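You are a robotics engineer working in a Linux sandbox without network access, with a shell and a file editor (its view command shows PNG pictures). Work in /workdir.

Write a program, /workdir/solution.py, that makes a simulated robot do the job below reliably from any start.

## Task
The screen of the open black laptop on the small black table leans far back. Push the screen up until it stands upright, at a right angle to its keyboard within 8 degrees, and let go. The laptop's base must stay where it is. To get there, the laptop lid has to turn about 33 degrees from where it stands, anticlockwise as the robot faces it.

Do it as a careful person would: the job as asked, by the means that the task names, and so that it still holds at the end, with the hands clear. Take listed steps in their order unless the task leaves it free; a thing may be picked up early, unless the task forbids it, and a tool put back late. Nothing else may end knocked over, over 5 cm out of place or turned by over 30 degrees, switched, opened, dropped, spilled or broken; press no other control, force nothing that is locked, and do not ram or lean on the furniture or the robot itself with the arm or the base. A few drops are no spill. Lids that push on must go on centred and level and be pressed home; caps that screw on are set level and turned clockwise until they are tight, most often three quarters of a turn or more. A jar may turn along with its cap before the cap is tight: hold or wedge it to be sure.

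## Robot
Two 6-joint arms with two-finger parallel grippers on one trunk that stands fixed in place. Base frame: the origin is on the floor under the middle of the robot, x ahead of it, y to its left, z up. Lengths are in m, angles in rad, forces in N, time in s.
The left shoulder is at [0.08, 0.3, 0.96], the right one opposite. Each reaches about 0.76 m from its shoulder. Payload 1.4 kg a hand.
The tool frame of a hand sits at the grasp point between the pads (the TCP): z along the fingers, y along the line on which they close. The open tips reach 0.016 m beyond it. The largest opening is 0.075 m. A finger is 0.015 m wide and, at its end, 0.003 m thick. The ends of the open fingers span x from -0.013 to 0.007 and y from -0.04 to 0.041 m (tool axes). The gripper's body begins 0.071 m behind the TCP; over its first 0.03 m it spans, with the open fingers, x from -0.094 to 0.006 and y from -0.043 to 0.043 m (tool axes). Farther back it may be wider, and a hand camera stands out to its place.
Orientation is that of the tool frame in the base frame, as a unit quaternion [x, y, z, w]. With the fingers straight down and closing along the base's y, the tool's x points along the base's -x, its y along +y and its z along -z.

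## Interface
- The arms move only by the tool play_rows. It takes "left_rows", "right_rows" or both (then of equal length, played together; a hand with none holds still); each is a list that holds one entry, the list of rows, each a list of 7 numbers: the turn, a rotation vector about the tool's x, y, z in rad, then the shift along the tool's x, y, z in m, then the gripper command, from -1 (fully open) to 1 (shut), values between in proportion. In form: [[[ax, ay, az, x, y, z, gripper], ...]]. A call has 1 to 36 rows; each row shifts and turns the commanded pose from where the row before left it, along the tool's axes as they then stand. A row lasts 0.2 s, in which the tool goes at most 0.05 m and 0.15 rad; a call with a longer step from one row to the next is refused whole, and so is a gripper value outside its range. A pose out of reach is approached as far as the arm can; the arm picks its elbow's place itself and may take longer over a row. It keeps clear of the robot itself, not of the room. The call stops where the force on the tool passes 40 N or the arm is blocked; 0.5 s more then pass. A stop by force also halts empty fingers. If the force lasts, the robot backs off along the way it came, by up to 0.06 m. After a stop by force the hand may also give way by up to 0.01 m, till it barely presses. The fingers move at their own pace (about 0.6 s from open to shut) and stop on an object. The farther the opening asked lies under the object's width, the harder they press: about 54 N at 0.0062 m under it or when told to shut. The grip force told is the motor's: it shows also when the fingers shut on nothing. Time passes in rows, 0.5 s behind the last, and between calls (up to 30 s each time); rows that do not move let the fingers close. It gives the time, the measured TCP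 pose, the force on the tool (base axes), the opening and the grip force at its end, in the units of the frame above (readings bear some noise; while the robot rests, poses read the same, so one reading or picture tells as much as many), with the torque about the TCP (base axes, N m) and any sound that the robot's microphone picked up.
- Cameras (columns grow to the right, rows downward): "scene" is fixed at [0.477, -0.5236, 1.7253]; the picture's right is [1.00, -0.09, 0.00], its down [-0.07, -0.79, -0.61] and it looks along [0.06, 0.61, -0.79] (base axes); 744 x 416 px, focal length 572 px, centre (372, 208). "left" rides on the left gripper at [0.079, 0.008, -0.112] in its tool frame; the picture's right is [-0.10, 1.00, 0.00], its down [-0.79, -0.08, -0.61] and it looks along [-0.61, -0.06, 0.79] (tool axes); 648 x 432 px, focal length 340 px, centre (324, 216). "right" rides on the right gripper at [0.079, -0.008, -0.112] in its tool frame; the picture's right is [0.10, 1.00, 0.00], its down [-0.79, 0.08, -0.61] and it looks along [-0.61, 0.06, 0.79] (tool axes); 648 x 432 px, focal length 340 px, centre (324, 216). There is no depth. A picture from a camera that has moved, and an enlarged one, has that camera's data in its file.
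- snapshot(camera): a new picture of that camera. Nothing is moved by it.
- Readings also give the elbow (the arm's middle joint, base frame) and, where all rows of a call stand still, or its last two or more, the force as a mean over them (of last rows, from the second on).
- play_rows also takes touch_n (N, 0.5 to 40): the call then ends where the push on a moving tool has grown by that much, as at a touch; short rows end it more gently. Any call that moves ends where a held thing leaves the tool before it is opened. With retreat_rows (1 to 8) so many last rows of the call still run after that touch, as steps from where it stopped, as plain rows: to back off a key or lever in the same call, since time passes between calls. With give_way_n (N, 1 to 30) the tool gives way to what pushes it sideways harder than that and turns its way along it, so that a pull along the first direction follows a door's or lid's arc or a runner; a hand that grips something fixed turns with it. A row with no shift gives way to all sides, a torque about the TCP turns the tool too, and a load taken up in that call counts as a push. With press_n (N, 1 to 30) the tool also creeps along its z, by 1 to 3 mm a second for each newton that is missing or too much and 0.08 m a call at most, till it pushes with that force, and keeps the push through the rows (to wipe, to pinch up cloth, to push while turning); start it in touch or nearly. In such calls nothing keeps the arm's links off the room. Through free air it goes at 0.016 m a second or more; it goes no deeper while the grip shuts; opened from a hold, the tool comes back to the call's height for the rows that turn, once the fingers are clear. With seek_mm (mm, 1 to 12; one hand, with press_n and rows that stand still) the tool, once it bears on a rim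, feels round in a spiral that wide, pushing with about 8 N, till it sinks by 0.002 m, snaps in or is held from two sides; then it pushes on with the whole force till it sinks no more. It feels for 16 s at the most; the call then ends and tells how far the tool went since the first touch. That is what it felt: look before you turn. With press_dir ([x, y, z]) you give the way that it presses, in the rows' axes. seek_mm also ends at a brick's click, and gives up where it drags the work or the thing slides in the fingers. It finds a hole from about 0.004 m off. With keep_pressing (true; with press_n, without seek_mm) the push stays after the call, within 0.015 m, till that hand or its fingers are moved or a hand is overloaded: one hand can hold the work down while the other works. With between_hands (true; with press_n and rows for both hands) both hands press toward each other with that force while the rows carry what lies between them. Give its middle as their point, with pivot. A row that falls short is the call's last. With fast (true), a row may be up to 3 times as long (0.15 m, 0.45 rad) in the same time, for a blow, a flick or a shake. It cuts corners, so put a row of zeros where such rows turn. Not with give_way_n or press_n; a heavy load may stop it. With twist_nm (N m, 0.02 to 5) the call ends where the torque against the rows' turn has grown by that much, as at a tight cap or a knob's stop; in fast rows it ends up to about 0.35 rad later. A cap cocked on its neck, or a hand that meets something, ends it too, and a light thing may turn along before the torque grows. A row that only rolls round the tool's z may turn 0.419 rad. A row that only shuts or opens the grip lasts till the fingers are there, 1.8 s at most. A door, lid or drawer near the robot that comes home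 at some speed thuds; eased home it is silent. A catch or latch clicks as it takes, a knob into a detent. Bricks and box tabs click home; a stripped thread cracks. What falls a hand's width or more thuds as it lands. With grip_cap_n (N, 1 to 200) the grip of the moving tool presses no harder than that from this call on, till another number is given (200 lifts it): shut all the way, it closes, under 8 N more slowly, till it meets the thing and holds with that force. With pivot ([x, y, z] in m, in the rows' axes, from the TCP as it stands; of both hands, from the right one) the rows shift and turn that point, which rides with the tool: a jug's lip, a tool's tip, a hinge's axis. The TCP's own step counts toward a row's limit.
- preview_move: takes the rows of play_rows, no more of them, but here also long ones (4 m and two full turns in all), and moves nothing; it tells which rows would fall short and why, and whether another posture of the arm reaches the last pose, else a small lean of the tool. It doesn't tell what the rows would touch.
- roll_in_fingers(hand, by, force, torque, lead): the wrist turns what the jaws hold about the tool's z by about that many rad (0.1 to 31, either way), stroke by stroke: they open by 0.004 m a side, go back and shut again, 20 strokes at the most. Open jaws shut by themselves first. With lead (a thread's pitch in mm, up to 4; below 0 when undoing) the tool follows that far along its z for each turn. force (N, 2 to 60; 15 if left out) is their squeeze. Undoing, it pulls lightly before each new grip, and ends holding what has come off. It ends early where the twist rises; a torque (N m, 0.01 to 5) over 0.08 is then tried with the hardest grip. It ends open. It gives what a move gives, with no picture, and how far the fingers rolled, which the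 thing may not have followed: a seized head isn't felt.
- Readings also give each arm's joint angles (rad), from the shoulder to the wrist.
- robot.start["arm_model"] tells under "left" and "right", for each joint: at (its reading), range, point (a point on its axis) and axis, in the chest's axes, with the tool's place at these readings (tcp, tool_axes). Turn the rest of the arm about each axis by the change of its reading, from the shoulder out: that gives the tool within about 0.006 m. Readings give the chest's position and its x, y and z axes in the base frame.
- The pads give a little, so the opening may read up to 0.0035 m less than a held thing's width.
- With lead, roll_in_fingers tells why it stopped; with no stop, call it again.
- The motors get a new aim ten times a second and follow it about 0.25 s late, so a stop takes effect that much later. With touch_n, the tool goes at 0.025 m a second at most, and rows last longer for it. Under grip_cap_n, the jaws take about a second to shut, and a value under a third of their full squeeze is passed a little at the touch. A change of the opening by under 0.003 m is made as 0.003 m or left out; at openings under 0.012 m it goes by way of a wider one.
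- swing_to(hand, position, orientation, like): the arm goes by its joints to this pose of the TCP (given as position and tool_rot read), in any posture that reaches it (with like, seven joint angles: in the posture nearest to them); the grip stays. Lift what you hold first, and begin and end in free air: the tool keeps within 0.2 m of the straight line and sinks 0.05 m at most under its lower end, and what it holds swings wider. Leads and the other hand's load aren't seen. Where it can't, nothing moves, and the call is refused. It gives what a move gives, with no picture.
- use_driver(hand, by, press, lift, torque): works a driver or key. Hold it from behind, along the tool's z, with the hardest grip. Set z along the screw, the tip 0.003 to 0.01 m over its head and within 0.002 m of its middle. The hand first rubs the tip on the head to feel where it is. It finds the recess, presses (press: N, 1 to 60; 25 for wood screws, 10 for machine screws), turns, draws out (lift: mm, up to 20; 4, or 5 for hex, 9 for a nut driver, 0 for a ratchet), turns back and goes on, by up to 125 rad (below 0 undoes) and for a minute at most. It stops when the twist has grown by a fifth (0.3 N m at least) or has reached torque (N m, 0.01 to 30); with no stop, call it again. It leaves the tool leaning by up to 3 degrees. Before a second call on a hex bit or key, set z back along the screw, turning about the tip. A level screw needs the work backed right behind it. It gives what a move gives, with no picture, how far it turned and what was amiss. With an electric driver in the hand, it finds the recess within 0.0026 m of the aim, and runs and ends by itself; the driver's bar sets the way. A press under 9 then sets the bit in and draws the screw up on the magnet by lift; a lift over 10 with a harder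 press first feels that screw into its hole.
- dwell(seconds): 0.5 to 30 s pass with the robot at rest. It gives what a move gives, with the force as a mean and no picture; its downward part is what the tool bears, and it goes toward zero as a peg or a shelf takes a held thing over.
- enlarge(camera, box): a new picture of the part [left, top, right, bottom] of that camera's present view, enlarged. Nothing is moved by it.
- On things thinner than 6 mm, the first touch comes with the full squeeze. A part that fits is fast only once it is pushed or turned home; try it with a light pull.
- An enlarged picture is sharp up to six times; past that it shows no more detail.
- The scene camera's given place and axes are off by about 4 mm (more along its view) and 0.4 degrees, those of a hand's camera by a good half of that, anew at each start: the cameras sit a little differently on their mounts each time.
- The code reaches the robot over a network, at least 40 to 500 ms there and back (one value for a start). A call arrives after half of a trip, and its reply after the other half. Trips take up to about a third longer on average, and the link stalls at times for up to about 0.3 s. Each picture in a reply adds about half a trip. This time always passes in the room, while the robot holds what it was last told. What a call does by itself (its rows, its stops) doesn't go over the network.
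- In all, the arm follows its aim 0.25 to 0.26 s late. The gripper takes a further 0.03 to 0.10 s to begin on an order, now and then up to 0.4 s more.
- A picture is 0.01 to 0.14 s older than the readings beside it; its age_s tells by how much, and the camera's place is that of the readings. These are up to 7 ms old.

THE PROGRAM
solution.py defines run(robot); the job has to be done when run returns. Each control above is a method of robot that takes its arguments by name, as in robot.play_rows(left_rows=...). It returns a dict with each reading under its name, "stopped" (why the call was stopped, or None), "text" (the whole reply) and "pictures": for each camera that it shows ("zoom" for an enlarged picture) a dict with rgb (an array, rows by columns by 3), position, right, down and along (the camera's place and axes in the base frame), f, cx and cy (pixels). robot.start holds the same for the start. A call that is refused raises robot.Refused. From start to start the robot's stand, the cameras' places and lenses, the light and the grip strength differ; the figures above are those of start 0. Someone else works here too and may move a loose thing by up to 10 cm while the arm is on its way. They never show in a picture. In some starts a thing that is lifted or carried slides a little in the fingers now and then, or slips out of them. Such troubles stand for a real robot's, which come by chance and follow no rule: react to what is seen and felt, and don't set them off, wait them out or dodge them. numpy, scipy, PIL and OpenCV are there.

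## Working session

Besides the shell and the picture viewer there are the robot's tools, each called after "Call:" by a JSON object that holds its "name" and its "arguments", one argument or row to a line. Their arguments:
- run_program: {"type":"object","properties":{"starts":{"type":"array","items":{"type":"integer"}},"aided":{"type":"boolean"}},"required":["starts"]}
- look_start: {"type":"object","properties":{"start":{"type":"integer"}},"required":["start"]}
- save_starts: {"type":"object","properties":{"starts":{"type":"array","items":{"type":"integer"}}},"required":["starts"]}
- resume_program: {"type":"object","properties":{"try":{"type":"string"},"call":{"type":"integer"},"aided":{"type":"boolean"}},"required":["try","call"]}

Start 0 reads:
clock: 0.0
left_position: [0.3968, 0.2993, 0.886]
left_tool_rot: [0.005, 1.0, 0.004, 0.001]
left_wrist_force: [0.5, 0.7, -0.5]
left_torque: [0.01, 0.01, 0.0]
left_opening: 0.075
left_gripper_force: 0.0
left_joint angles: [0.007, 0.464, 0.0, 1.627, 1.049, 1.58, -0.003]
left_elbow: [0.1981, 0.299, 1.1961]
right_position: [0.3936, -0.2979, 0.8843]
right_tool_rot: [-0.005, 1.0, 0.003, -0.007]
right_wrist_force: [-0.5, 0.0, -0.6]
right_torque: [0.03, 0.01, 0.03]
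right_opening: 0.075
right_gripper_force: 0.0
right_joint angles: [0.003, 0.468, 0.0, 1.63, 1.058, 1.564, -0.005]
right_elbow: [0.1991, -0.2989, 1.1961]
chest position: [-0.0, -0.0003, 0.9601]
chest axes: [[1.0, 0.0, 0.0], [0.0, 1.0, 0.0], [0.0, 0.0, 1.0]]
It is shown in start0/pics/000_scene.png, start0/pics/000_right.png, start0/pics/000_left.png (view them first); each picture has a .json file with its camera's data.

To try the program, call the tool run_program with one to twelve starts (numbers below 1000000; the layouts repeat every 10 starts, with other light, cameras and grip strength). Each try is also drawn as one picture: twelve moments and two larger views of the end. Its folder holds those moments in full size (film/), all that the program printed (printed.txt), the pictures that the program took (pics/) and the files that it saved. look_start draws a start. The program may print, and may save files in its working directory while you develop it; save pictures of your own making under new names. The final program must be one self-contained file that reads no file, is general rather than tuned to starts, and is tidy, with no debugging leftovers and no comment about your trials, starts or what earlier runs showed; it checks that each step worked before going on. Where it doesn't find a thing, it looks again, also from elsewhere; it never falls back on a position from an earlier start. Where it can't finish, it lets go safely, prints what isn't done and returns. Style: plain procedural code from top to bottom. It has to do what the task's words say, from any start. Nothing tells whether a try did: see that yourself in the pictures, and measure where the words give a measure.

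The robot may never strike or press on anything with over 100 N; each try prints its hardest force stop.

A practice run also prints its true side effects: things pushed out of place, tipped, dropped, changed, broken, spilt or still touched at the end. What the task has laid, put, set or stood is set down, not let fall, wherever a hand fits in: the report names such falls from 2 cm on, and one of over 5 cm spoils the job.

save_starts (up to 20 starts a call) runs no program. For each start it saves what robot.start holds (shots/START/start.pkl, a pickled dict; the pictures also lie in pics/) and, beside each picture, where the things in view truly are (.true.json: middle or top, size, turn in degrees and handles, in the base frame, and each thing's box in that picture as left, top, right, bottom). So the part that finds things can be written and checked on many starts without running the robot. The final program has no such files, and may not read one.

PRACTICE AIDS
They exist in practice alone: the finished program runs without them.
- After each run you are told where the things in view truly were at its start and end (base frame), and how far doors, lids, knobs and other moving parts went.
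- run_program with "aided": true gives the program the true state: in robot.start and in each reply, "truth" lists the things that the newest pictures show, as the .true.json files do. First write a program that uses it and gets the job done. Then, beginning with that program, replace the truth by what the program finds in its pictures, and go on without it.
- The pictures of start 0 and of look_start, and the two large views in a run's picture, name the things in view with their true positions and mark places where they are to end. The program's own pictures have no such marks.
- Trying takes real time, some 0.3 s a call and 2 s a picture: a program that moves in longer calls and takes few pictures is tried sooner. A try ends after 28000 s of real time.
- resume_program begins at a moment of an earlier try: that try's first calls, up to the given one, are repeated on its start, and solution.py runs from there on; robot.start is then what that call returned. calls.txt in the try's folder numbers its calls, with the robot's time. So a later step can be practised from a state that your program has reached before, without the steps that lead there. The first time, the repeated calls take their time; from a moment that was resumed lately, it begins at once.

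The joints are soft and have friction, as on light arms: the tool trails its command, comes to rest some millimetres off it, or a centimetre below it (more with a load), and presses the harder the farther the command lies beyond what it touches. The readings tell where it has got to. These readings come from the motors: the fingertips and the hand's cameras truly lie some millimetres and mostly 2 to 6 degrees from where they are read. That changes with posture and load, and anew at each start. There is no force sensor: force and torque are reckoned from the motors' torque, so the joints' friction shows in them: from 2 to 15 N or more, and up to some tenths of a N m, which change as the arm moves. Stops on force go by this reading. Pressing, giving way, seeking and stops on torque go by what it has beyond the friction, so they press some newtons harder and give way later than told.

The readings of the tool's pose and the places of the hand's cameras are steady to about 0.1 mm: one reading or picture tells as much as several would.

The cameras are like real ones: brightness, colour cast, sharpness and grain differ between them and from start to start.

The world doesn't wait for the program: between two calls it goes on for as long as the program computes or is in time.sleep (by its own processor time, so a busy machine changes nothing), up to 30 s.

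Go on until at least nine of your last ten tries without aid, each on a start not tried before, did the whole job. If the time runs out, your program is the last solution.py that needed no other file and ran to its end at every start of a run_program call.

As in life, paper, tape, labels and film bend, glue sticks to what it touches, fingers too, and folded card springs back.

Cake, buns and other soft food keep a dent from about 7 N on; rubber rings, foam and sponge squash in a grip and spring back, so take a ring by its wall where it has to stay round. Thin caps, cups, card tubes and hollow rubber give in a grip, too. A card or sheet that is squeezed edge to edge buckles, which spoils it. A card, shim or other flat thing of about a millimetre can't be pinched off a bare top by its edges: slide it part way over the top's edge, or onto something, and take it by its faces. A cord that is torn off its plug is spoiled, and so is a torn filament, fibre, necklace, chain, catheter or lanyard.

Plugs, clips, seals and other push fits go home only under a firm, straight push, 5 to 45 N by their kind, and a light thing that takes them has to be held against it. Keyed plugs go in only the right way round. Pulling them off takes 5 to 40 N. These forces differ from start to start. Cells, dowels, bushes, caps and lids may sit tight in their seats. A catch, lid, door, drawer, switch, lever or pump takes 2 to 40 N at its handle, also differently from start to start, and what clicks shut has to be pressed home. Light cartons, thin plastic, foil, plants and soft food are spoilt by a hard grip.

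```bash
cd /workdir; ls -laR . | head -50; cat start0/pics/*.json
```

```text
.:
total 16
drwxr-xr-x  4 agent agent 4096 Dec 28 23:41 .
drwxr-xr-x 22 root  root  4096 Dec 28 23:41 ..
drwxr-xr-x  2 agent agent 4096 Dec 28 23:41 pics
drwxr-xr-x  3 agent agent 4096 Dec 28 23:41 start0

./pics:
total 8
drwxr-xr-x 2 agent agent 4096 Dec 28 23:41 .
drwxr-xr-x 4 agent agent 4096 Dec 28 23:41 ..

./start0:
total 12
drwxr-xr-x 3 agent agent 4096 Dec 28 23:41 .
drwxr-xr-x 4 agent agent 4096 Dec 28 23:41 ..
drwxr-xr-x 2 agent agent 4096 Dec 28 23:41 pics

./start0/pics:
total 1044
drwxr-xr-x 2 agent agent   4096 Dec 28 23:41 .
drwxr-xr-x 3 agent agent   4096 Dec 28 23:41 ..
-rw-r--r-- 1 agent agent    199 Jan  1  1970 000_left.json
-rw-r--r-- 1 agent agent 356474 Jan  1  1970 000_left.png
-rw-r--r-- 1 agent agent    198 Jan  1  1970 000_right.json
-rw-r--r-- 1 agent agent 319749 Jan  1  1970 000_right.png
-rw-r--r-- 1 agent agent    196 Jan  1  1970 000_scene.json
-rw-r--r-- 1 agent agent 361556 Jan  1  1970 000_scene.png
{"position": [0.3178, 0.3075, 0.9983], "right": [0.1074, 0.9942, 0.0077], "down": [0.7857, -0.0896, 0.6121], "along": [0.6092, -0.0597, -0.7908], "f": 339.7, "cx": 324.0, "cy": 216.0, "age_s": 0.102}{"position": [0.3152, -0.3074, 0.997], "right": [-0.1078, 0.9942, 0.0072], "down": [0.7953, 0.0818, 0.6007], "along": [0.5966, 0.0705, -0.7994], "f": 339.7, "cx": 324.0, "cy": 216.0, "age_s": 0.097}{"position": [0.477, -0.5236, 1.7253], "right": [0.9958, -0.0916, 0.0], "down": [-0.0723, -0.786, -0.614], "along": [0.0563, 0.6115, -0.7893], "f": 571.5, "cx": 372.0, "cy": 208.0, "age_s": 0.111}
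```

View /workdir/start0/pics/000_scene.png

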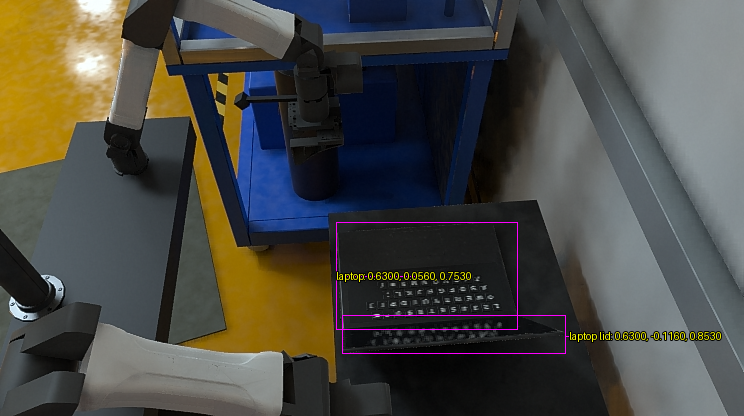

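View /workdir/start0/pics/000_right.png

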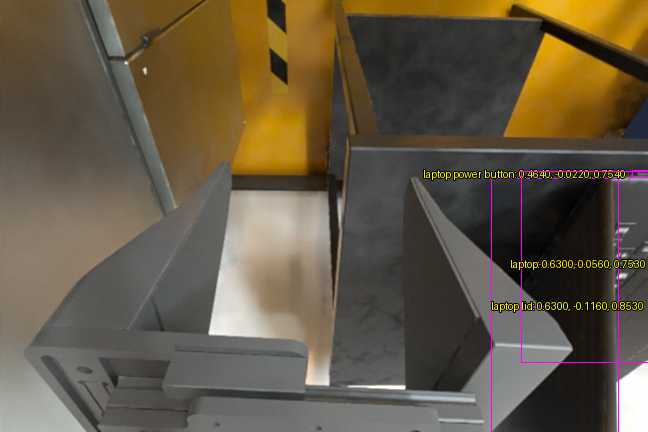

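View /workdir/start0/pics/000_left.png

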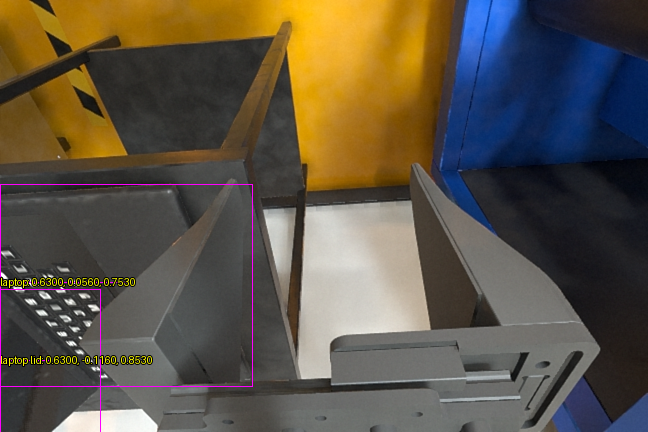

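Call:
{"name": "save_starts", "arguments": {
  "starts": [0,1,2,3,4,5,6,7,8,9,10,11,12,13,14,15,16,17,18,19]
}}

```text
shots/0: start.pkl, pics/000_scene.true.json, pics/000_right.true.json, pics/000_left.true.json
shots/1: start.pkl, pics/000_scene.true.json, pics/000_right.true.json, pics/000_left.true.json
shots/2: start.pkl, pics/000_scene.true.json, pics/000_right.true.json, pics/000_left.true.json
shots/3: start.pkl, pics/000_scene.true.json, pics/000_right.true.json, pics/000_left.true.json
shots/4: start.pkl, pics/000_scene.true.json, pics/000_right.true.json, pics/000_left.true.json
shots/5: start.pkl, pics/000_scene.true.json, pics/000_right.true.json, pics/000_left.true.json
shots/6: start.pkl, pics/000_scene.true.json, pics/000_right.true.json, pics/000_left.true.json
shots/7: start.pkl, pics/000_scene.true.json, pics/000_right.true.json, pics/000_left.true.json
shots/8: start.pkl, pics/000_scene.true.json, pics/000_right.true.json, pics/000_left.true.json
shots/9: start.pkl, pics/000_scene.true.json, pics/000_right.true.json, pics/000_left.true.json
shots/10: start.pkl, pics/000_scene.true.json, pics/000_right.true.json, pics/000_left.true.json
shots/11: start.pkl, pics/000_scene.true.json, pics/000_right.true.json, pics/000_left.true.json
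shots/12: start.pkl, pics/000_scene.true.json, pics/000_right.true.json, pics/000_left.true.json
shots/13: start.pkl, pics/000_scene.true.json, pics/000_right.true.json, pics/000_left.true.json
shots/14: start.pkl, pics/000_scene.true.json, pics/000_right.true.json, pics/000_left.true.json
shots/15: start.pkl, pics/000_scene.true.json, pics/000_right.true.json, pics/000_left.true.json
shots/16: start.pkl, pics/000_scene.true.json, pics/000_right.true.json, pics/000_left.true.json
shots/17: start.pkl, pics/000_scene.true.json, pics/000_right.true.json, pics/000_left.true.json
shots/18: start.pkl, pics/000_scene.true.json, pics/000_right.true.json, pics/000_left.true.json
shots/19: start.pkl, pics/000_scene.true.json, pics/000_right.true.json, pics/000_left.true.json
```

```bash
cd /workdir; ls -R shots/0; cat shots/0/pics/000_scene.true.json; echo; cat shots/0/pics/000_right.true.json; echo; python3 -c "
import pickle,pprint
s=pickle.load(open('shots/0/start.pkl','rb'))
for k,v in s.items():
    if k=='pictures':
        for c,p in v.items(): print(c,{a:(b if a!='rgb' else b.shape) for a,b in p.items()})
    else: print(k); pprint.pprint(v,width=160)
"; nproc; free -g; python3 -c "import cv2,scipy,numpy;print(cv2.__version__,scipy.__version__,numpy.__version__)"; pip list 2>/dev/null
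```

```text
shots/0:
pics
start.pkl

shots/0/pics:
000_left.json
000_left.png
000_left.true.json
000_right.json
000_right.png
000_right.true.json
000_scene.json
000_scene.png
000_scene.true.json
{"time_s": 0.0, "things": [{"name": "laptop lid", "centre": [0.63, -0.116, 0.853], "handles": [[0.63, -0.177, 0.946]], "moves": "turns", "axis": [1.0, 0.0, 0.0], "pivot": [0.63, -0.054, 0.763], "now": 123.5, "shut_open": [0.0, 125.0], "box": [342, 315, 565, 353]}, {"name": "laptop power button", "centre": [0.464, -0.022, 0.754], "handles": [[0.463, -0.022, 0.754]], "moves": "slides", "axis": [1.0, 0.0, 0.0], "now": -0.0, "shut_open": [0.0, 0.002]}, {"name": "laptop", "centre": [0.63, 0.056, 0.753], "size": [0.33, 0.225, 0.016], "yaw": -180.0, "tilt": 0, "foot_top_z": [0.745, 0.761], "handles": [[0.465, 0.056, 0.754], [0.795, 0.056, 0.754]], "box": [336, 222, 517, 329]}]}
{"time_s": 0.0, "things": [{"name": "laptop lid", "centre": [0.63, -0.116, 0.853], "handles": [[0.63, -0.177, 0.946]], "moves": "turns", "axis": [1.0, 0.0, 0.0], "pivot": [0.63, -0.054, 0.763], "now": 123.5, "shut_open": [0.0, 125.0], "box": [491, 178, 618, 432]}, {"name": "laptop power button", "centre": [0.464, -0.022, 0.754], "handles": [[0.463, -0.022, 0.754]], "moves": "slides", "axis": [1.0, 0.0, 0.0], "now": -0.0, "shut_open": [0.0, 0.002], "box": [632, 170, 648, 176]}, {"name": "laptop", "centre": [0.63, 0.056, 0.753], "size": [0.33, 0.225, 0.016], "yaw": -180.0, "tilt": 0, "foot_top_z": [0.745, 0.761], "handles": [[0.465, 0.056, 0.754], [0.795, 0.056, 0.754]], "box": [521, 171, 648, 362]}]}
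stopped
None
text
('clock: 0.0\n'
 'left_position: [0.3968, 0.2993, 0.886]\n'
 'left_tool_rot: [0.005, 1.0, 0.004, 0.001]\n'
 'left_wrist_force: [0.5, 0.7, -0.5]\n'
 'left_torque: [0.01, 0.01, 0.0]\n'
 'left_opening: 0.075\n'
 'left_gripper_force: 0.0\n'
 'left_joint angles: [0.007, 0.464, 0.0, 1.627, 1.049, 1.58, -0.003]\n'
 'left_elbow: [0.1981, 0.299, 1.1961]\n'
 'right_position: [0.3936, -0.2979, 0.8843]\n'
 'right_tool_rot: [-0.005, 1.0, 0.003, -0.007]\n'
 'right_wrist_force: [-0.5, 0.0, -0.6]\n'
 'right_torque: [0.03, 0.01, 0.03]\n'
 'right_opening: 0.075\n'
 'right_gripper_force: 0.0\n'
 'right_joint angles: [0.003, 0.468, 0.0, 1.63, 1.058, 1.564, -0.005]\n'
 'right_elbow: [0.1991, -0.2989, 1.1961]\n'
 'chest position: [-0.0, -0.0003, 0.9601]\n'
 'chest axes: [[1.0, 0.0, 0.0], [0.0, 1.0, 0.0], [0.0, 0.0, 1.0]]')
clock
0.0
left_position
[0.3968, 0.2993, 0.886]
left_tool_rot
[0.005, 1.0, 0.004, 0.001]
left_wrist_force
[0.5, 0.7, -0.5]
left_torque
[0.01, 0.01, 0.0]
left_opening
0.075
left_gripper_force
0.0
left_joint angles
[0.007, 0.464, 0.0, 1.627, 1.049, 1.58, -0.003]
left_elbow
[0.1981, 0.299, 1.1961]
right_position
[0.3936, -0.2979, 0.8843]
right_tool_rot
[-0.005, 1.0, 0.003, -0.007]
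right_wrist_force
[-0.5, 0.0, -0.6]
right_torque
[0.03, 0.01, 0.03]
right_opening
0.075
right_gripper_force
0.0
right_joint angles
[0.003, 0.468, 0.0, 1.63, 1.058, 1.564, -0.005]
right_elbow
[0.1991, -0.2989, 1.1961]
chest position
[-0.0, -0.0003, 0.9601]
chest axes
[[1.0, 0.0, 0.0], [0.0, 1.0, 0.0], [0.0, 0.0, 1.0]]
scene {'position': array([ 0.477 , -0.5236,  1.7253]), 'right': array([ 0.9958, -0.0916,  0.    ]), 'down': array([-0.0723, -0.786 , -0.614 ]), 'along': array([ 0.0563,  0.6115, -0.7893]), 'f': 571.5, 'cx': 372.0, 'cy': 208.0, 'age_s': 0.111, 'rgb': (416, 744, 3)}
right {'position': array([ 0.3152, -0.3074,  0.997 ]), 'right': array([-0.1078,  0.9942,  0.0072]), 'down': array([0.7953, 0.0818, 0.6007]), 'along': array([ 0.5966,  0.0705, -0.7994]), 'f': 339.7, 'cx': 324.0, 'cy': 216.0, 'age_s': 0.097, 'rgb': (432, 648, 3)}
left {'position': array([0.3178, 0.3075, 0.9983]), 'right': array([0.1074, 0.9942, 0.0077]), 'down': array([ 0.7857, -0.0896,  0.6121]), 'along': array([ 0.6092, -0.0597, -0.7908]), 'f': 339.7, 'cx': 324.0, 'cy': 216.0, 'age_s': 0.102, 'rgb': (432, 648, 3)}
arm_model
{'left': {'at': [0.00628, 0.46356, 0.0, 1.62717, 1.04912, 1.57865, -0.00419],
          'axis': [[0.0, 0.0, -1.0],
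                   [0.0063, 1.0, 0.0],
                   [0.0, 0.0, 0.0],
                   [0.0063, 1.0, 0.0],
                   [0.0063, 1.0, 0.0],
                   [1.0, -0.0063, 0.0017],
                   [-0.0018, -0.0079, 1.0]],
          'point': [[0.06, 0.3, -0.0409],
                    [0.08, 0.2998, 0.0],
                    [0.08, 0.2998, 0.0],
                    [0.198, 0.2991, 0.2361],
                    [0.4405, 0.2976, 0.1665],
                    [0.4801, 0.2974, 0.0926],
                    [0.4407, 0.2979, 0.0572]],
          'range': [[-2.58309, 3.01942], [-1.53589, 2.05949], [0.0, 0.0], [0.03491, 3.05433], [-1.53589, 1.53589], [0.03491, 3.10669], [-2.05949, 2.05949]],
          'slides': [False, False, False, False, False, False, False],
          'tcp': [0.3969, 0.2994, -0.0739],
          'tool_axes': [[-0.9999, 0.0105, -0.0017], [0.0105, 0.9999, 0.0079], [0.0018, 0.0079, -1.0]]},
 'right': {'at': [0.00401, 0.46775, 0.0, 1.63049, 1.05749, 1.56451, -0.00593],
           'axis': [[0.0, 0.0, 1.0],
                    [-0.0041, 1.0, 0.0],
                    [0.0, 0.0, 0.0],
                    [-0.0041, 1.0, 0.0],
                    [-0.0041, 1.0, 0.0],
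                    [-0.9999, -0.0041, 0.0142],
                    [-0.0142, 0.0062, -0.9999]],
           'point': [[0.06, -0.3, -0.0409],
                     [0.08, -0.2999, 0.0],
                     [0.08, -0.2999, 0.0],
                     [0.199, -0.2994, 0.2356],
                     [0.4409, -0.2984, 0.1641],
                     [0.4794, -0.2983, 0.0896],
                     [0.4394, -0.2982, 0.0549]],
           'range': [[-2.58309, 3.01942], [-1.53589, 2.05949], [0.0, 0.0], [0.03491, 3.05433], [-1.53589, 1.53589], [0.03491, 3.10669], [-2.05949, 2.05949]],
           'slides': [False, False, False, False, False, False, False],
           'tcp': [0.3935, -0.2979, -0.0755],
           'tool_axes': [[-0.9999, -0.01, 0.0142], [-0.0099, 0.9999, 0.0063], [-0.0142, 0.0062, -0.9999]]}}
2
               total        used        free      shared  buff/cache   available
Mem:               3           0           3           0           0           3
Swap:              0           0           0
4.12.0 1.16.1 2.3.5
```

```bash
cd /workdir; for i in $(seq 0 19); do python3 - <<EOF
import json,pickle
t=json.load(open('shots/$i/pics/000_scene.true.json'))
s=pickle.load(open('shots/$i/start.pkl','rb'))
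print($i, json.dumps(t))
p=s['pictures']['scene']
print('   ',p['position'],p['along'],p['f'],p['rgb'].shape, s['left_position'], s['right_position'])
EOF
done
```

```text
0 {"time_s": 0.0, "things": [{"name": "laptop lid", "centre": [0.63, -0.116, 0.853], "handles": [[0.63, -0.177, 0.946]], "moves": "turns", "axis": [1.0, 0.0, 0.0], "pivot": [0.63, -0.054, 0.763], "now": 123.5, "shut_open": [0.0, 125.0], "box": [342, 315, 565, 353]}, {"name": "laptop power button", "centre": [0.464, -0.022, 0.754], "handles": [[0.463, -0.022, 0.754]], "moves": "slides", "axis": [1.0, 0.0, 0.0], "now": -0.0, "shut_open": [0.0, 0.002]}, {"name": "laptop", "centre": [0.63, 0.056, 0.753], "size": [0.33, 0.225, 0.016], "yaw": -180.0, "tilt": 0, "foot_top_z": [0.745, 0.761], "handles": [[0.465, 0.056, 0.754], [0.795, 0.056, 0.754]], "box": [336, 222, 517, 329]}]}
    [ 0.477  -0.5236  1.7253] [ 0.0563  0.6115 -0.7893] 571.5 (416, 744, 3) [0.3968, 0.2993, 0.886] [0.3936, -0.2979, 0.8843]
1 {"time_s": 0.0, "things": [{"name": "laptop lid", "centre": [0.53, -0.065, 0.854], "handles": [[0.53, -0.126, 0.947]], "moves": "turns", "axis": [1.0, 0.0, 0.0], "pivot": [0.53, -0.004, 0.763], "now": 123.1, "shut_open": [0.0, 125.0], "box": [287, 159, 426, 304]}, {"name": "laptop", "centre": [0.53, 0.106, 0.753], "size": [0.33, 0.225, 0.016], "yaw": -180.0, "tilt": 0, "foot_top_z": [0.745, 0.761], "handles": [[0.365, 0.106, 0.754], [0.695, 0.106, 0.754]], "box": [259, 240, 351, 368]}]}
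    [0.04   0.4822 1.627 ] [ 0.4409 -0.5745 -0.6896] 448.2 (416, 744, 3) [0.3966, 0.3006, 0.8863] [0.3994, -0.2995, 0.8857]
2 {"time_s": 0.0, "things": [{"name": "laptop lid", "centre": [0.58, -0.067, 0.853], "handles": [[0.58, -0.129, 0.945]], "moves": "turns", "axis": [1.0, 0.0, 0.0], "pivot": [0.58, -0.004, 0.763], "now": 123.9, "shut_open": [0.0, 125.0], "box": [347, 196, 495, 265]}, {"name": "laptop", "centre": [0.58, 0.105, 0.753], "size": [0.33, 0.225, 0.016], "yaw": -180.0, "tilt": 0, "foot_top_z": [0.745, 0.761], "handles": [[0.415, 0.105, 0.754], [0.745, 0.105, 0.754]], "box": [304, 149, 451, 263]}]}
    [ 0.0977 -0.5923  2.0243] [ 0.2959  0.4641 -0.8349] 571.5 (416, 744, 3) [0.3963, 0.2998, 0.8868] [0.3986, -0.2997, 0.8856]
3 {"time_s": 0.0, "things": [{"name": "laptop lid", "centre": [0.63, -0.118, 0.852], "handles": [[0.63, -0.18, 0.945]], "moves": "turns", "axis": [1.0, 0.0, 0.0], "pivot": [0.63, -0.054, 0.763], "now": 124.1, "shut_open": [0.0, 125.0], "box": [349, 216, 515, 289]}, {"name": "laptop power button", "centre": [0.464, -0.022, 0.754], "handles": [[0.463, -0.022, 0.754]], "moves": "slides", "axis": [1.0, 0.0, 0.0], "now": -0.0, "shut_open": [0.0, 0.002]}, {"name": "laptop", "centre": [0.63, 0.055, 0.753], "size": [0.33, 0.225, 0.016], "yaw": 180.0, "tilt": 0, "foot_top_z": [0.745, 0.761], "handles": [[0.465, 0.055, 0.754], [0.795, 0.055, 0.754]], "box": [307, 172, 461, 288]}]}
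    [ 0.2488 -0.5041  1.6876] [ 0.3119  0.5252 -0.7917] 452.9 (416, 744, 3) [0.394, 0.3011, 0.8865] [0.3973, -0.2975, 0.8844]
4 {"time_s": 0.0, "things": [{"name": "laptop lid", "centre": [0.53, -0.066, 0.854], "handles": [[0.53, -0.126, 0.947]], "moves": "turns", "axis": [1.0, 0.0, 0.0], "pivot": [0.53, -0.004, 0.763], "now": 123.0, "shut_open": [0.0, 125.0], "box": [352, 204, 501, 275]}, {"name": "laptop", "centre": [0.53, 0.105, 0.753], "size": [0.33, 0.225, 0.016], "yaw": 180.0, "tilt": 0, "foot_top_z": [0.745, 0.761], "handles": [[0.365, 0.105, 0.754], [0.695, 0.105, 0.754]], "box": [309, 159, 457, 275]}]}
    [ 0.0532 -0.5927  2.021 ] [ 0.3043  0.4695 -0.8288] 571.5 (416, 744, 3) [0.3947, 0.2971, 0.8873] [0.3988, -0.2988, 0.8843]
5 {"time_s": 0.0, "things": [{"name": "laptop lid", "centre": [0.58, -0.067, 0.853], "handles": [[0.58, -0.129, 0.945]], "moves": "turns", "axis": [1.0, 0.0, 0.0], "pivot": [0.58, -0.004, 0.763], "now": 123.9, "shut_open": [0.0, 125.0], "box": [285, 160, 416, 288]}, {"name": "laptop", "centre": [0.58, 0.105, 0.753], "size": [0.33, 0.225, 0.016], "yaw": -180.0, "tilt": 0, "foot_top_z": [0.745, 0.761], "handles": [[0.415, 0.105, 0.754], [0.745, 0.105, 0.754]], "box": [268, 237, 351, 370]}, {"name": "laptop power button", "centre": [0.414, 0.028, 0.754], "handles": [[0.413, 0.028, 0.754]], "moves": "slides", "axis": [1.0, 0.0, 0.0], "now": -0.0, "shut_open": [0.0, 0.002]}]}
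    [0.0499 0.4924 1.5974] [ 0.4677 -0.5839 -0.6635] 429.2 (416, 744, 3) [0.3984, 0.3017, 0.8853] [0.3977, -0.3004, 0.8855]
6 {"time_s": 0.0, "things": [{"name": "laptop lid", "centre": [0.63, -0.118, 0.852], "handles": [[0.63, -0.182, 0.943]], "moves": "turns", "axis": [1.0, 0.0, 0.0], "pivot": [0.63, -0.054, 0.763], "now": 124.8, "shut_open": [0.0, 125.0], "box": [343, 276, 548, 385]}, {"name": "laptop power button", "centre": [0.464, -0.022, 0.754], "handles": [[0.463, -0.022, 0.754]], "moves": "slides", "axis": [1.0, 0.0, 0.0], "now": -0.0, "shut_open": [0.0, 0.002]}, {"name": "laptop", "centre": [0.63, 0.055, 0.753], "size": [0.33, 0.225, 0.016], "yaw": -180.0, "tilt": 0, "foot_top_z": [0.745, 0.761], "handles": [[0.465, 0.055, 0.754], [0.795, 0.055, 0.754]], "box": [285, 210, 478, 368]}]}
    [ 0.2622 -0.4274  1.75  ] [ 0.3464  0.5199 -0.7808] 571.5 (416, 744, 3) [0.3988, 0.3, 0.8861] [0.3972, -0.3001, 0.8853]
7 {"time_s": 0.0, "things": [{"name": "laptop lid", "centre": [0.53, -0.067, 0.853], "handles": [[0.53, -0.13, 0.945]], "moves": "turns", "axis": [1.0, 0.0, 0.0], "pivot": [0.53, -0.004, 0.763], "now": 124.1, "shut_open": [0.0, 125.0], "box": [390, 303, 508, 326]}, {"name": "laptop", "centre": [0.53, 0.105, 0.753], "size": [0.33, 0.225, 0.016], "yaw": -180.0, "tilt": 0, "foot_top_z": [0.745, 0.761], "handles": [[0.365, 0.105, 0.754], [0.695, 0.105, 0.754]], "box": [361, 248, 493, 329]}]}
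    [ 0.5228 -0.8893  1.8236] [-0.1046  0.7598 -0.6417] 571.5 (416, 744, 3) [0.3985, 0.2997, 0.8867] [0.3982, -0.3001, 0.8856]
8 {"time_s": 0.0, "things": [{"name": "laptop lid", "centre": [0.58, -0.066, 0.853], "handles": [[0.58, -0.127, 0.947]], "moves": "turns", "axis": [1.0, 0.0, 0.0], "pivot": [0.58, -0.004, 0.763], "now": 123.2, "shut_open": [0.0, 125.0], "box": [267, 156, 401, 276]}, {"name": "laptop", "centre": [0.58, 0.106, 0.753], "size": [0.33, 0.225, 0.016], "yaw": -180.0, "tilt": 0, "foot_top_z": [0.745, 0.761], "handles": [[0.415, 0.105, 0.754], [0.745, 0.106, 0.754]], "box": [219, 236, 380, 359]}, {"name": "laptop power button", "centre": [0.414, 0.028, 0.754], "handles": [[0.413, 0.028, 0.754]], "moves": "slides", "axis": [1.0, 0.0, 0.0], "now": -0.0, "shut_open": [0.0, 0.002]}]}
    [0.2256 0.5058 1.6888] [ 0.246  -0.5812 -0.7757] 420.4 (416, 744, 3) [0.3978, 0.3027, 0.8852] [0.3968, -0.3009, 0.8845]
9 {"time_s": 0.0, "things": [{"name": "laptop lid", "centre": [0.53, -0.066, 0.853], "handles": [[0.53, -0.127, 0.946]], "moves": "turns", "axis": [1.0, 0.0, 0.0], "pivot": [0.53, -0.004, 0.763], "now": 123.5, "shut_open": [0.0, 125.0], "box": [286, 151, 420, 292]}, {"name": "laptop", "centre": [0.53, 0.106, 0.753], "size": [0.33, 0.225, 0.016], "yaw": 180.0, "tilt": 0, "foot_top_z": [0.745, 0.761], "handles": [[0.365, 0.106, 0.754], [0.695, 0.106, 0.754]], "box": [241, 227, 386, 362]}]}
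    [-0.0387  0.586   1.9851] [ 0.3749 -0.4933 -0.7849] 571.5 (416, 744, 3) [0.3972, 0.2991, 0.8868] [0.3943, -0.3003, 0.8853]
10 {"time_s": 0.0, "things": [{"name": "laptop lid", "centre": [0.63, -0.117, 0.853], "handles": [[0.63, -0.179, 0.945]], "moves": "turns", "axis": [1.0, 0.0, 0.0], "pivot": [0.63, -0.054, 0.763], "now": 123.9, "shut_open": [0.0, 125.0], "box": [407, 192, 520, 263]}, {"name": "laptop power button", "centre": [0.464, -0.022, 0.754], "handles": [[0.463, -0.022, 0.754]], "moves": "slides", "axis": [1.0, 0.0, 0.0], "now": -0.0, "shut_open": [0.0, 0.002]}, {"name": "laptop", "centre": [0.63, 0.055, 0.753], "size": [0.33, 0.225, 0.016], "yaw": -180.0, "tilt": 0, "foot_top_z": [0.745, 0.761], "handles": [[0.465, 0.055, 0.754], [0.795, 0.055, 0.754]], "box": [322, 173, 468, 265]}]}
    [-0.0582 -0.6183  1.9127] [ 0.4537  0.492  -0.743 ] 571.5 (416, 744, 3) [0.3972, 0.3011, 0.8858] [0.3937, -0.298, 0.8845]
11 {"time_s": 0.0, "things": [{"name": "laptop lid", "centre": [0.53, -0.067, 0.852], "handles": [[0.53, -0.13, 0.945]], "moves": "turns", "axis": [1.0, 0.0, 0.0], "pivot": [0.53, -0.004, 0.763], "now": 124.1, "shut_open": [0.0, 125.0], "box": [346, 210, 500, 265]}, {"name": "laptop", "centre": [0.53, 0.106, 0.753], "size": [0.33, 0.225, 0.016], "yaw": 180.0, "tilt": 0, "foot_top_z": [0.745, 0.761], "handles": [[0.365, 0.106, 0.754], [0.695, 0.106, 0.754]], "box": [314, 151, 460, 259]}]}
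    [ 0.1396 -0.6271  2.0286] [ 0.2272  0.4898 -0.8417] 571.5 (416, 744, 3) [0.3965, 0.2997, 0.8852] [0.3987, -0.3014, 0.8845]
12 {"time_s": 0.0, "things": [{"name": "laptop lid", "centre": [0.58, -0.066, 0.854], "handles": [[0.58, -0.126, 0.947]], "moves": "turns", "axis": [1.0, 0.0, 0.0], "pivot": [0.58, -0.004, 0.763], "now": 123.0, "shut_open": [0.0, 125.0], "box": [364, 192, 500, 289]}, {"name": "laptop", "centre": [0.58, 0.105, 0.753], "size": [0.33, 0.225, 0.016], "yaw": -180.0, "tilt": 0, "foot_top_z": [0.745, 0.761], "handles": [[0.415, 0.105, 0.754], [0.745, 0.105, 0.754]], "box": [306, 175, 451, 290]}]}
    [-0.1119 -0.5601  1.9371] [ 0.4668  0.466  -0.7517] 571.5 (416, 744, 3) [0.3961, 0.2996, 0.8869] [0.3984, -0.2996, 0.8854]
13 {"time_s": 0.0, "things": [{"name": "laptop lid", "centre": [0.63, -0.116, 0.853], "handles": [[0.63, -0.178, 0.946]], "moves": "turns", "axis": [1.0, 0.0, 0.0], "pivot": [0.63, -0.054, 0.763], "now": 123.7, "shut_open": [0.0, 125.0], "box": [390, 196, 485, 258]}, {"name": "laptop power button", "centre": [0.464, -0.022, 0.754], "handles": [[0.463, -0.022, 0.754]], "moves": "slides", "axis": [1.0, 0.0, 0.0], "now": -0.0, "shut_open": [0.0, 0.002]}, {"name": "laptop", "centre": [0.63, 0.056, 0.753], "size": [0.33, 0.225, 0.016], "yaw": -180.0, "tilt": 0, "foot_top_z": [0.745, 0.761], "handles": [[0.465, 0.056, 0.754], [0.795, 0.056, 0.754]], "box": [333, 176, 447, 260]}]}
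    [-0.209  -0.7497  2.28  ] [ 0.4236  0.4505 -0.7858] 571.5 (416, 744, 3) [0.3941, 0.3013, 0.8864] [0.3972, -0.303, 0.8842]
14 {"time_s": 0.0, "things": [{"name": "laptop lid", "centre": [0.53, -0.067, 0.853], "handles": [[0.53, -0.129, 0.945]], "moves": "turns", "axis": [1.0, 0.0, 0.0], "pivot": [0.53, -0.004, 0.763], "now": 123.9, "shut_open": [0.0, 125.0], "box": [265, 93, 425, 265]}, {"name": "laptop", "centre": [0.53, 0.105, 0.753], "size": [0.33, 0.225, 0.016], "yaw": 180.0, "tilt": 0, "foot_top_z": [0.745, 0.761], "handles": [[0.365, 0.105, 0.754], [0.695, 0.105, 0.754]], "box": [197, 174, 381, 349]}]}
    [0.2642 0.151  1.8722] [ 0.1699 -0.2076 -0.9633] 529.5 (416, 744, 3) [0.3947, 0.2995, 0.8874] [0.3988, -0.3014, 0.8845]
15 {"time_s": 0.0, "things": [{"name": "laptop lid", "centre": [0.58, -0.068, 0.852], "handles": [[0.58, -0.13, 0.944]], "moves": "turns", "axis": [1.0, 0.0, 0.0], "pivot": [0.58, -0.004, 0.763], "now": 124.3, "shut_open": [0.0, 125.0], "box": [348, 209, 504, 288]}, {"name": "laptop", "centre": [0.58, 0.105, 0.753], "size": [0.33, 0.225, 0.016], "yaw": -180.0, "tilt": 0, "foot_top_z": [0.745, 0.761], "handles": [[0.415, 0.105, 0.754], [0.745, 0.105, 0.754]], "box": [304, 178, 453, 289]}]}
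    [ 0.155  -0.4929  1.6626] [ 0.3713  0.5476 -0.7498] 441.4 (416, 744, 3) [0.3982, 0.2996, 0.8858] [0.3976, -0.3004, 0.8856]
16 {"time_s": 0.0, "things": [{"name": "laptop lid", "centre": [0.63, -0.117, 0.853], "handles": [[0.63, -0.18, 0.945]], "moves": "turns", "axis": [1.0, 0.0, 0.0], "pivot": [0.63, -0.054, 0.763], "now": 124.0, "shut_open": [0.0, 125.0], "box": [396, 190, 512, 279]}, {"name": "laptop power button", "centre": [0.464, -0.022, 0.754], "handles": [[0.463, -0.022, 0.754]], "moves": "slides", "axis": [1.0, 0.0, 0.0], "now": -0.0, "shut_open": [0.0, 0.002]}, {"name": "laptop", "centre": [0.63, 0.055, 0.753], "size": [0.33, 0.225, 0.016], "yaw": -180.0, "tilt": 0, "foot_top_z": [0.745, 0.761], "handles": [[0.465, 0.055, 0.754], [0.795, 0.055, 0.754]], "box": [317, 175, 459, 290]}]}
    [-0.0913 -0.5407  1.9423] [ 0.4796  0.4347 -0.7623] 571.5 (416, 744, 3) [0.3981, 0.2999, 0.8851] [0.3967, -0.2971, 0.8843]
17 {"time_s": 0.0, "things": [{"name": "laptop lid", "centre": [0.53, -0.068, 0.852], "handles": [[0.53, -0.132, 0.943]], "moves": "turns", "axis": [1.0, 0.0, 0.0], "pivot": [0.53, -0.004, 0.763], "now": 124.8, "shut_open": [0.0, 125.0], "box": [346, 207, 506, 301]}, {"name": "laptop", "centre": [0.53, 0.105, 0.753], "size": [0.33, 0.225, 0.016], "yaw": -180.0, "tilt": 0, "foot_top_z": [0.745, 0.761], "handles": [[0.365, 0.105, 0.754], [0.695, 0.105, 0.754]], "box": [292, 179, 449, 302]}]}
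    [ 0.0754 -0.4494  1.6766] [ 0.4175  0.5106 -0.7517] 471.5 (416, 744, 3) [0.3983, 0.2992, 0.8854] [0.3979, -0.3006, 0.8846]
18 {"time_s": 0.0, "things": [{"name": "laptop lid", "centre": [0.58, -0.067, 0.853], "handles": [[0.58, -0.129, 0.945]], "moves": "turns", "axis": [1.0, 0.0, 0.0], "pivot": [0.58, -0.004, 0.763], "now": 123.9, "shut_open": [0.0, 125.0], "box": [242, 221, 422, 408]}, {"name": "laptop", "centre": [0.58, 0.105, 0.753], "size": [0.33, 0.225, 0.016], "yaw": -180.0, "tilt": 0, "foot_top_z": [0.745, 0.761], "handles": [[0.415, 0.105, 0.754], [0.745, 0.105, 0.754]], "box": [159, 324, 381, 416]}, {"name": "laptop power button", "centre": [0.414, 0.028, 0.754], "handles": [[0.413, 0.028, 0.754]], "moves": "slides", "axis": [1.0, 0.0, 0.0], "now": -0.0, "shut_open": [0.0, 0.002]}]}
    [0.1677 0.4057 1.7332] [ 0.3844 -0.6024 -0.6995] 571.5 (416, 744, 3) [0.398, 0.2995, 0.8853] [0.3965, -0.3008, 0.8843]
19 {"time_s": 0.0, "things": [{"name": "laptop lid", "centre": [0.53, -0.068, 0.852], "handles": [[0.53, -0.13, 0.945]], "moves": "turns", "axis": [1.0, 0.0, 0.0], "pivot": [0.53, -0.004, 0.763], "now": 124.2, "shut_open": [0.0, 125.0], "box": [386, 203, 492, 261]}, {"name": "laptop", "centre": [0.53, 0.105, 0.753], "size": [0.33, 0.225, 0.016], "yaw": 180.0, "tilt": 0, "foot_top_z": [0.745, 0.761], "handles": [[0.365, 0.105, 0.754], [0.695, 0.105, 0.754]], "box": [298, 174, 446, 282]}]}
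    [-0.0567 -0.6322  1.9442] [ 0.4     0.5112 -0.7607] 571.5 (416, 744, 3) [0.397, 0.2974, 0.8859] [0.394, -0.2992, 0.8847]
```

```bash
cd /workdir; mkdir -p dev; python3 - <<EOF
import pickle,numpy as np,cv2
for g in range(0,20,6):
    ims=[]
    for i in range(g,g+6):
        if i<20:
            s=pickle.load(open(f'shots/{i}/start.pkl','rb'))
            im=s['pictures']['scene']['rgb'][:,:,::-1].copy()
            cv2.putText(im,str(i),(10,30),0,1,(0,255,0),2)
        else: im=np.zeros((416,744,3),np.uint8)
        ims.append(im)
    cv2.imwrite(f'dev/m{g}.png',np.vstack([np.hstack(ims[k:k+2]) for k in (0,2,4)]))
EOF
```

```text
(no output)
```

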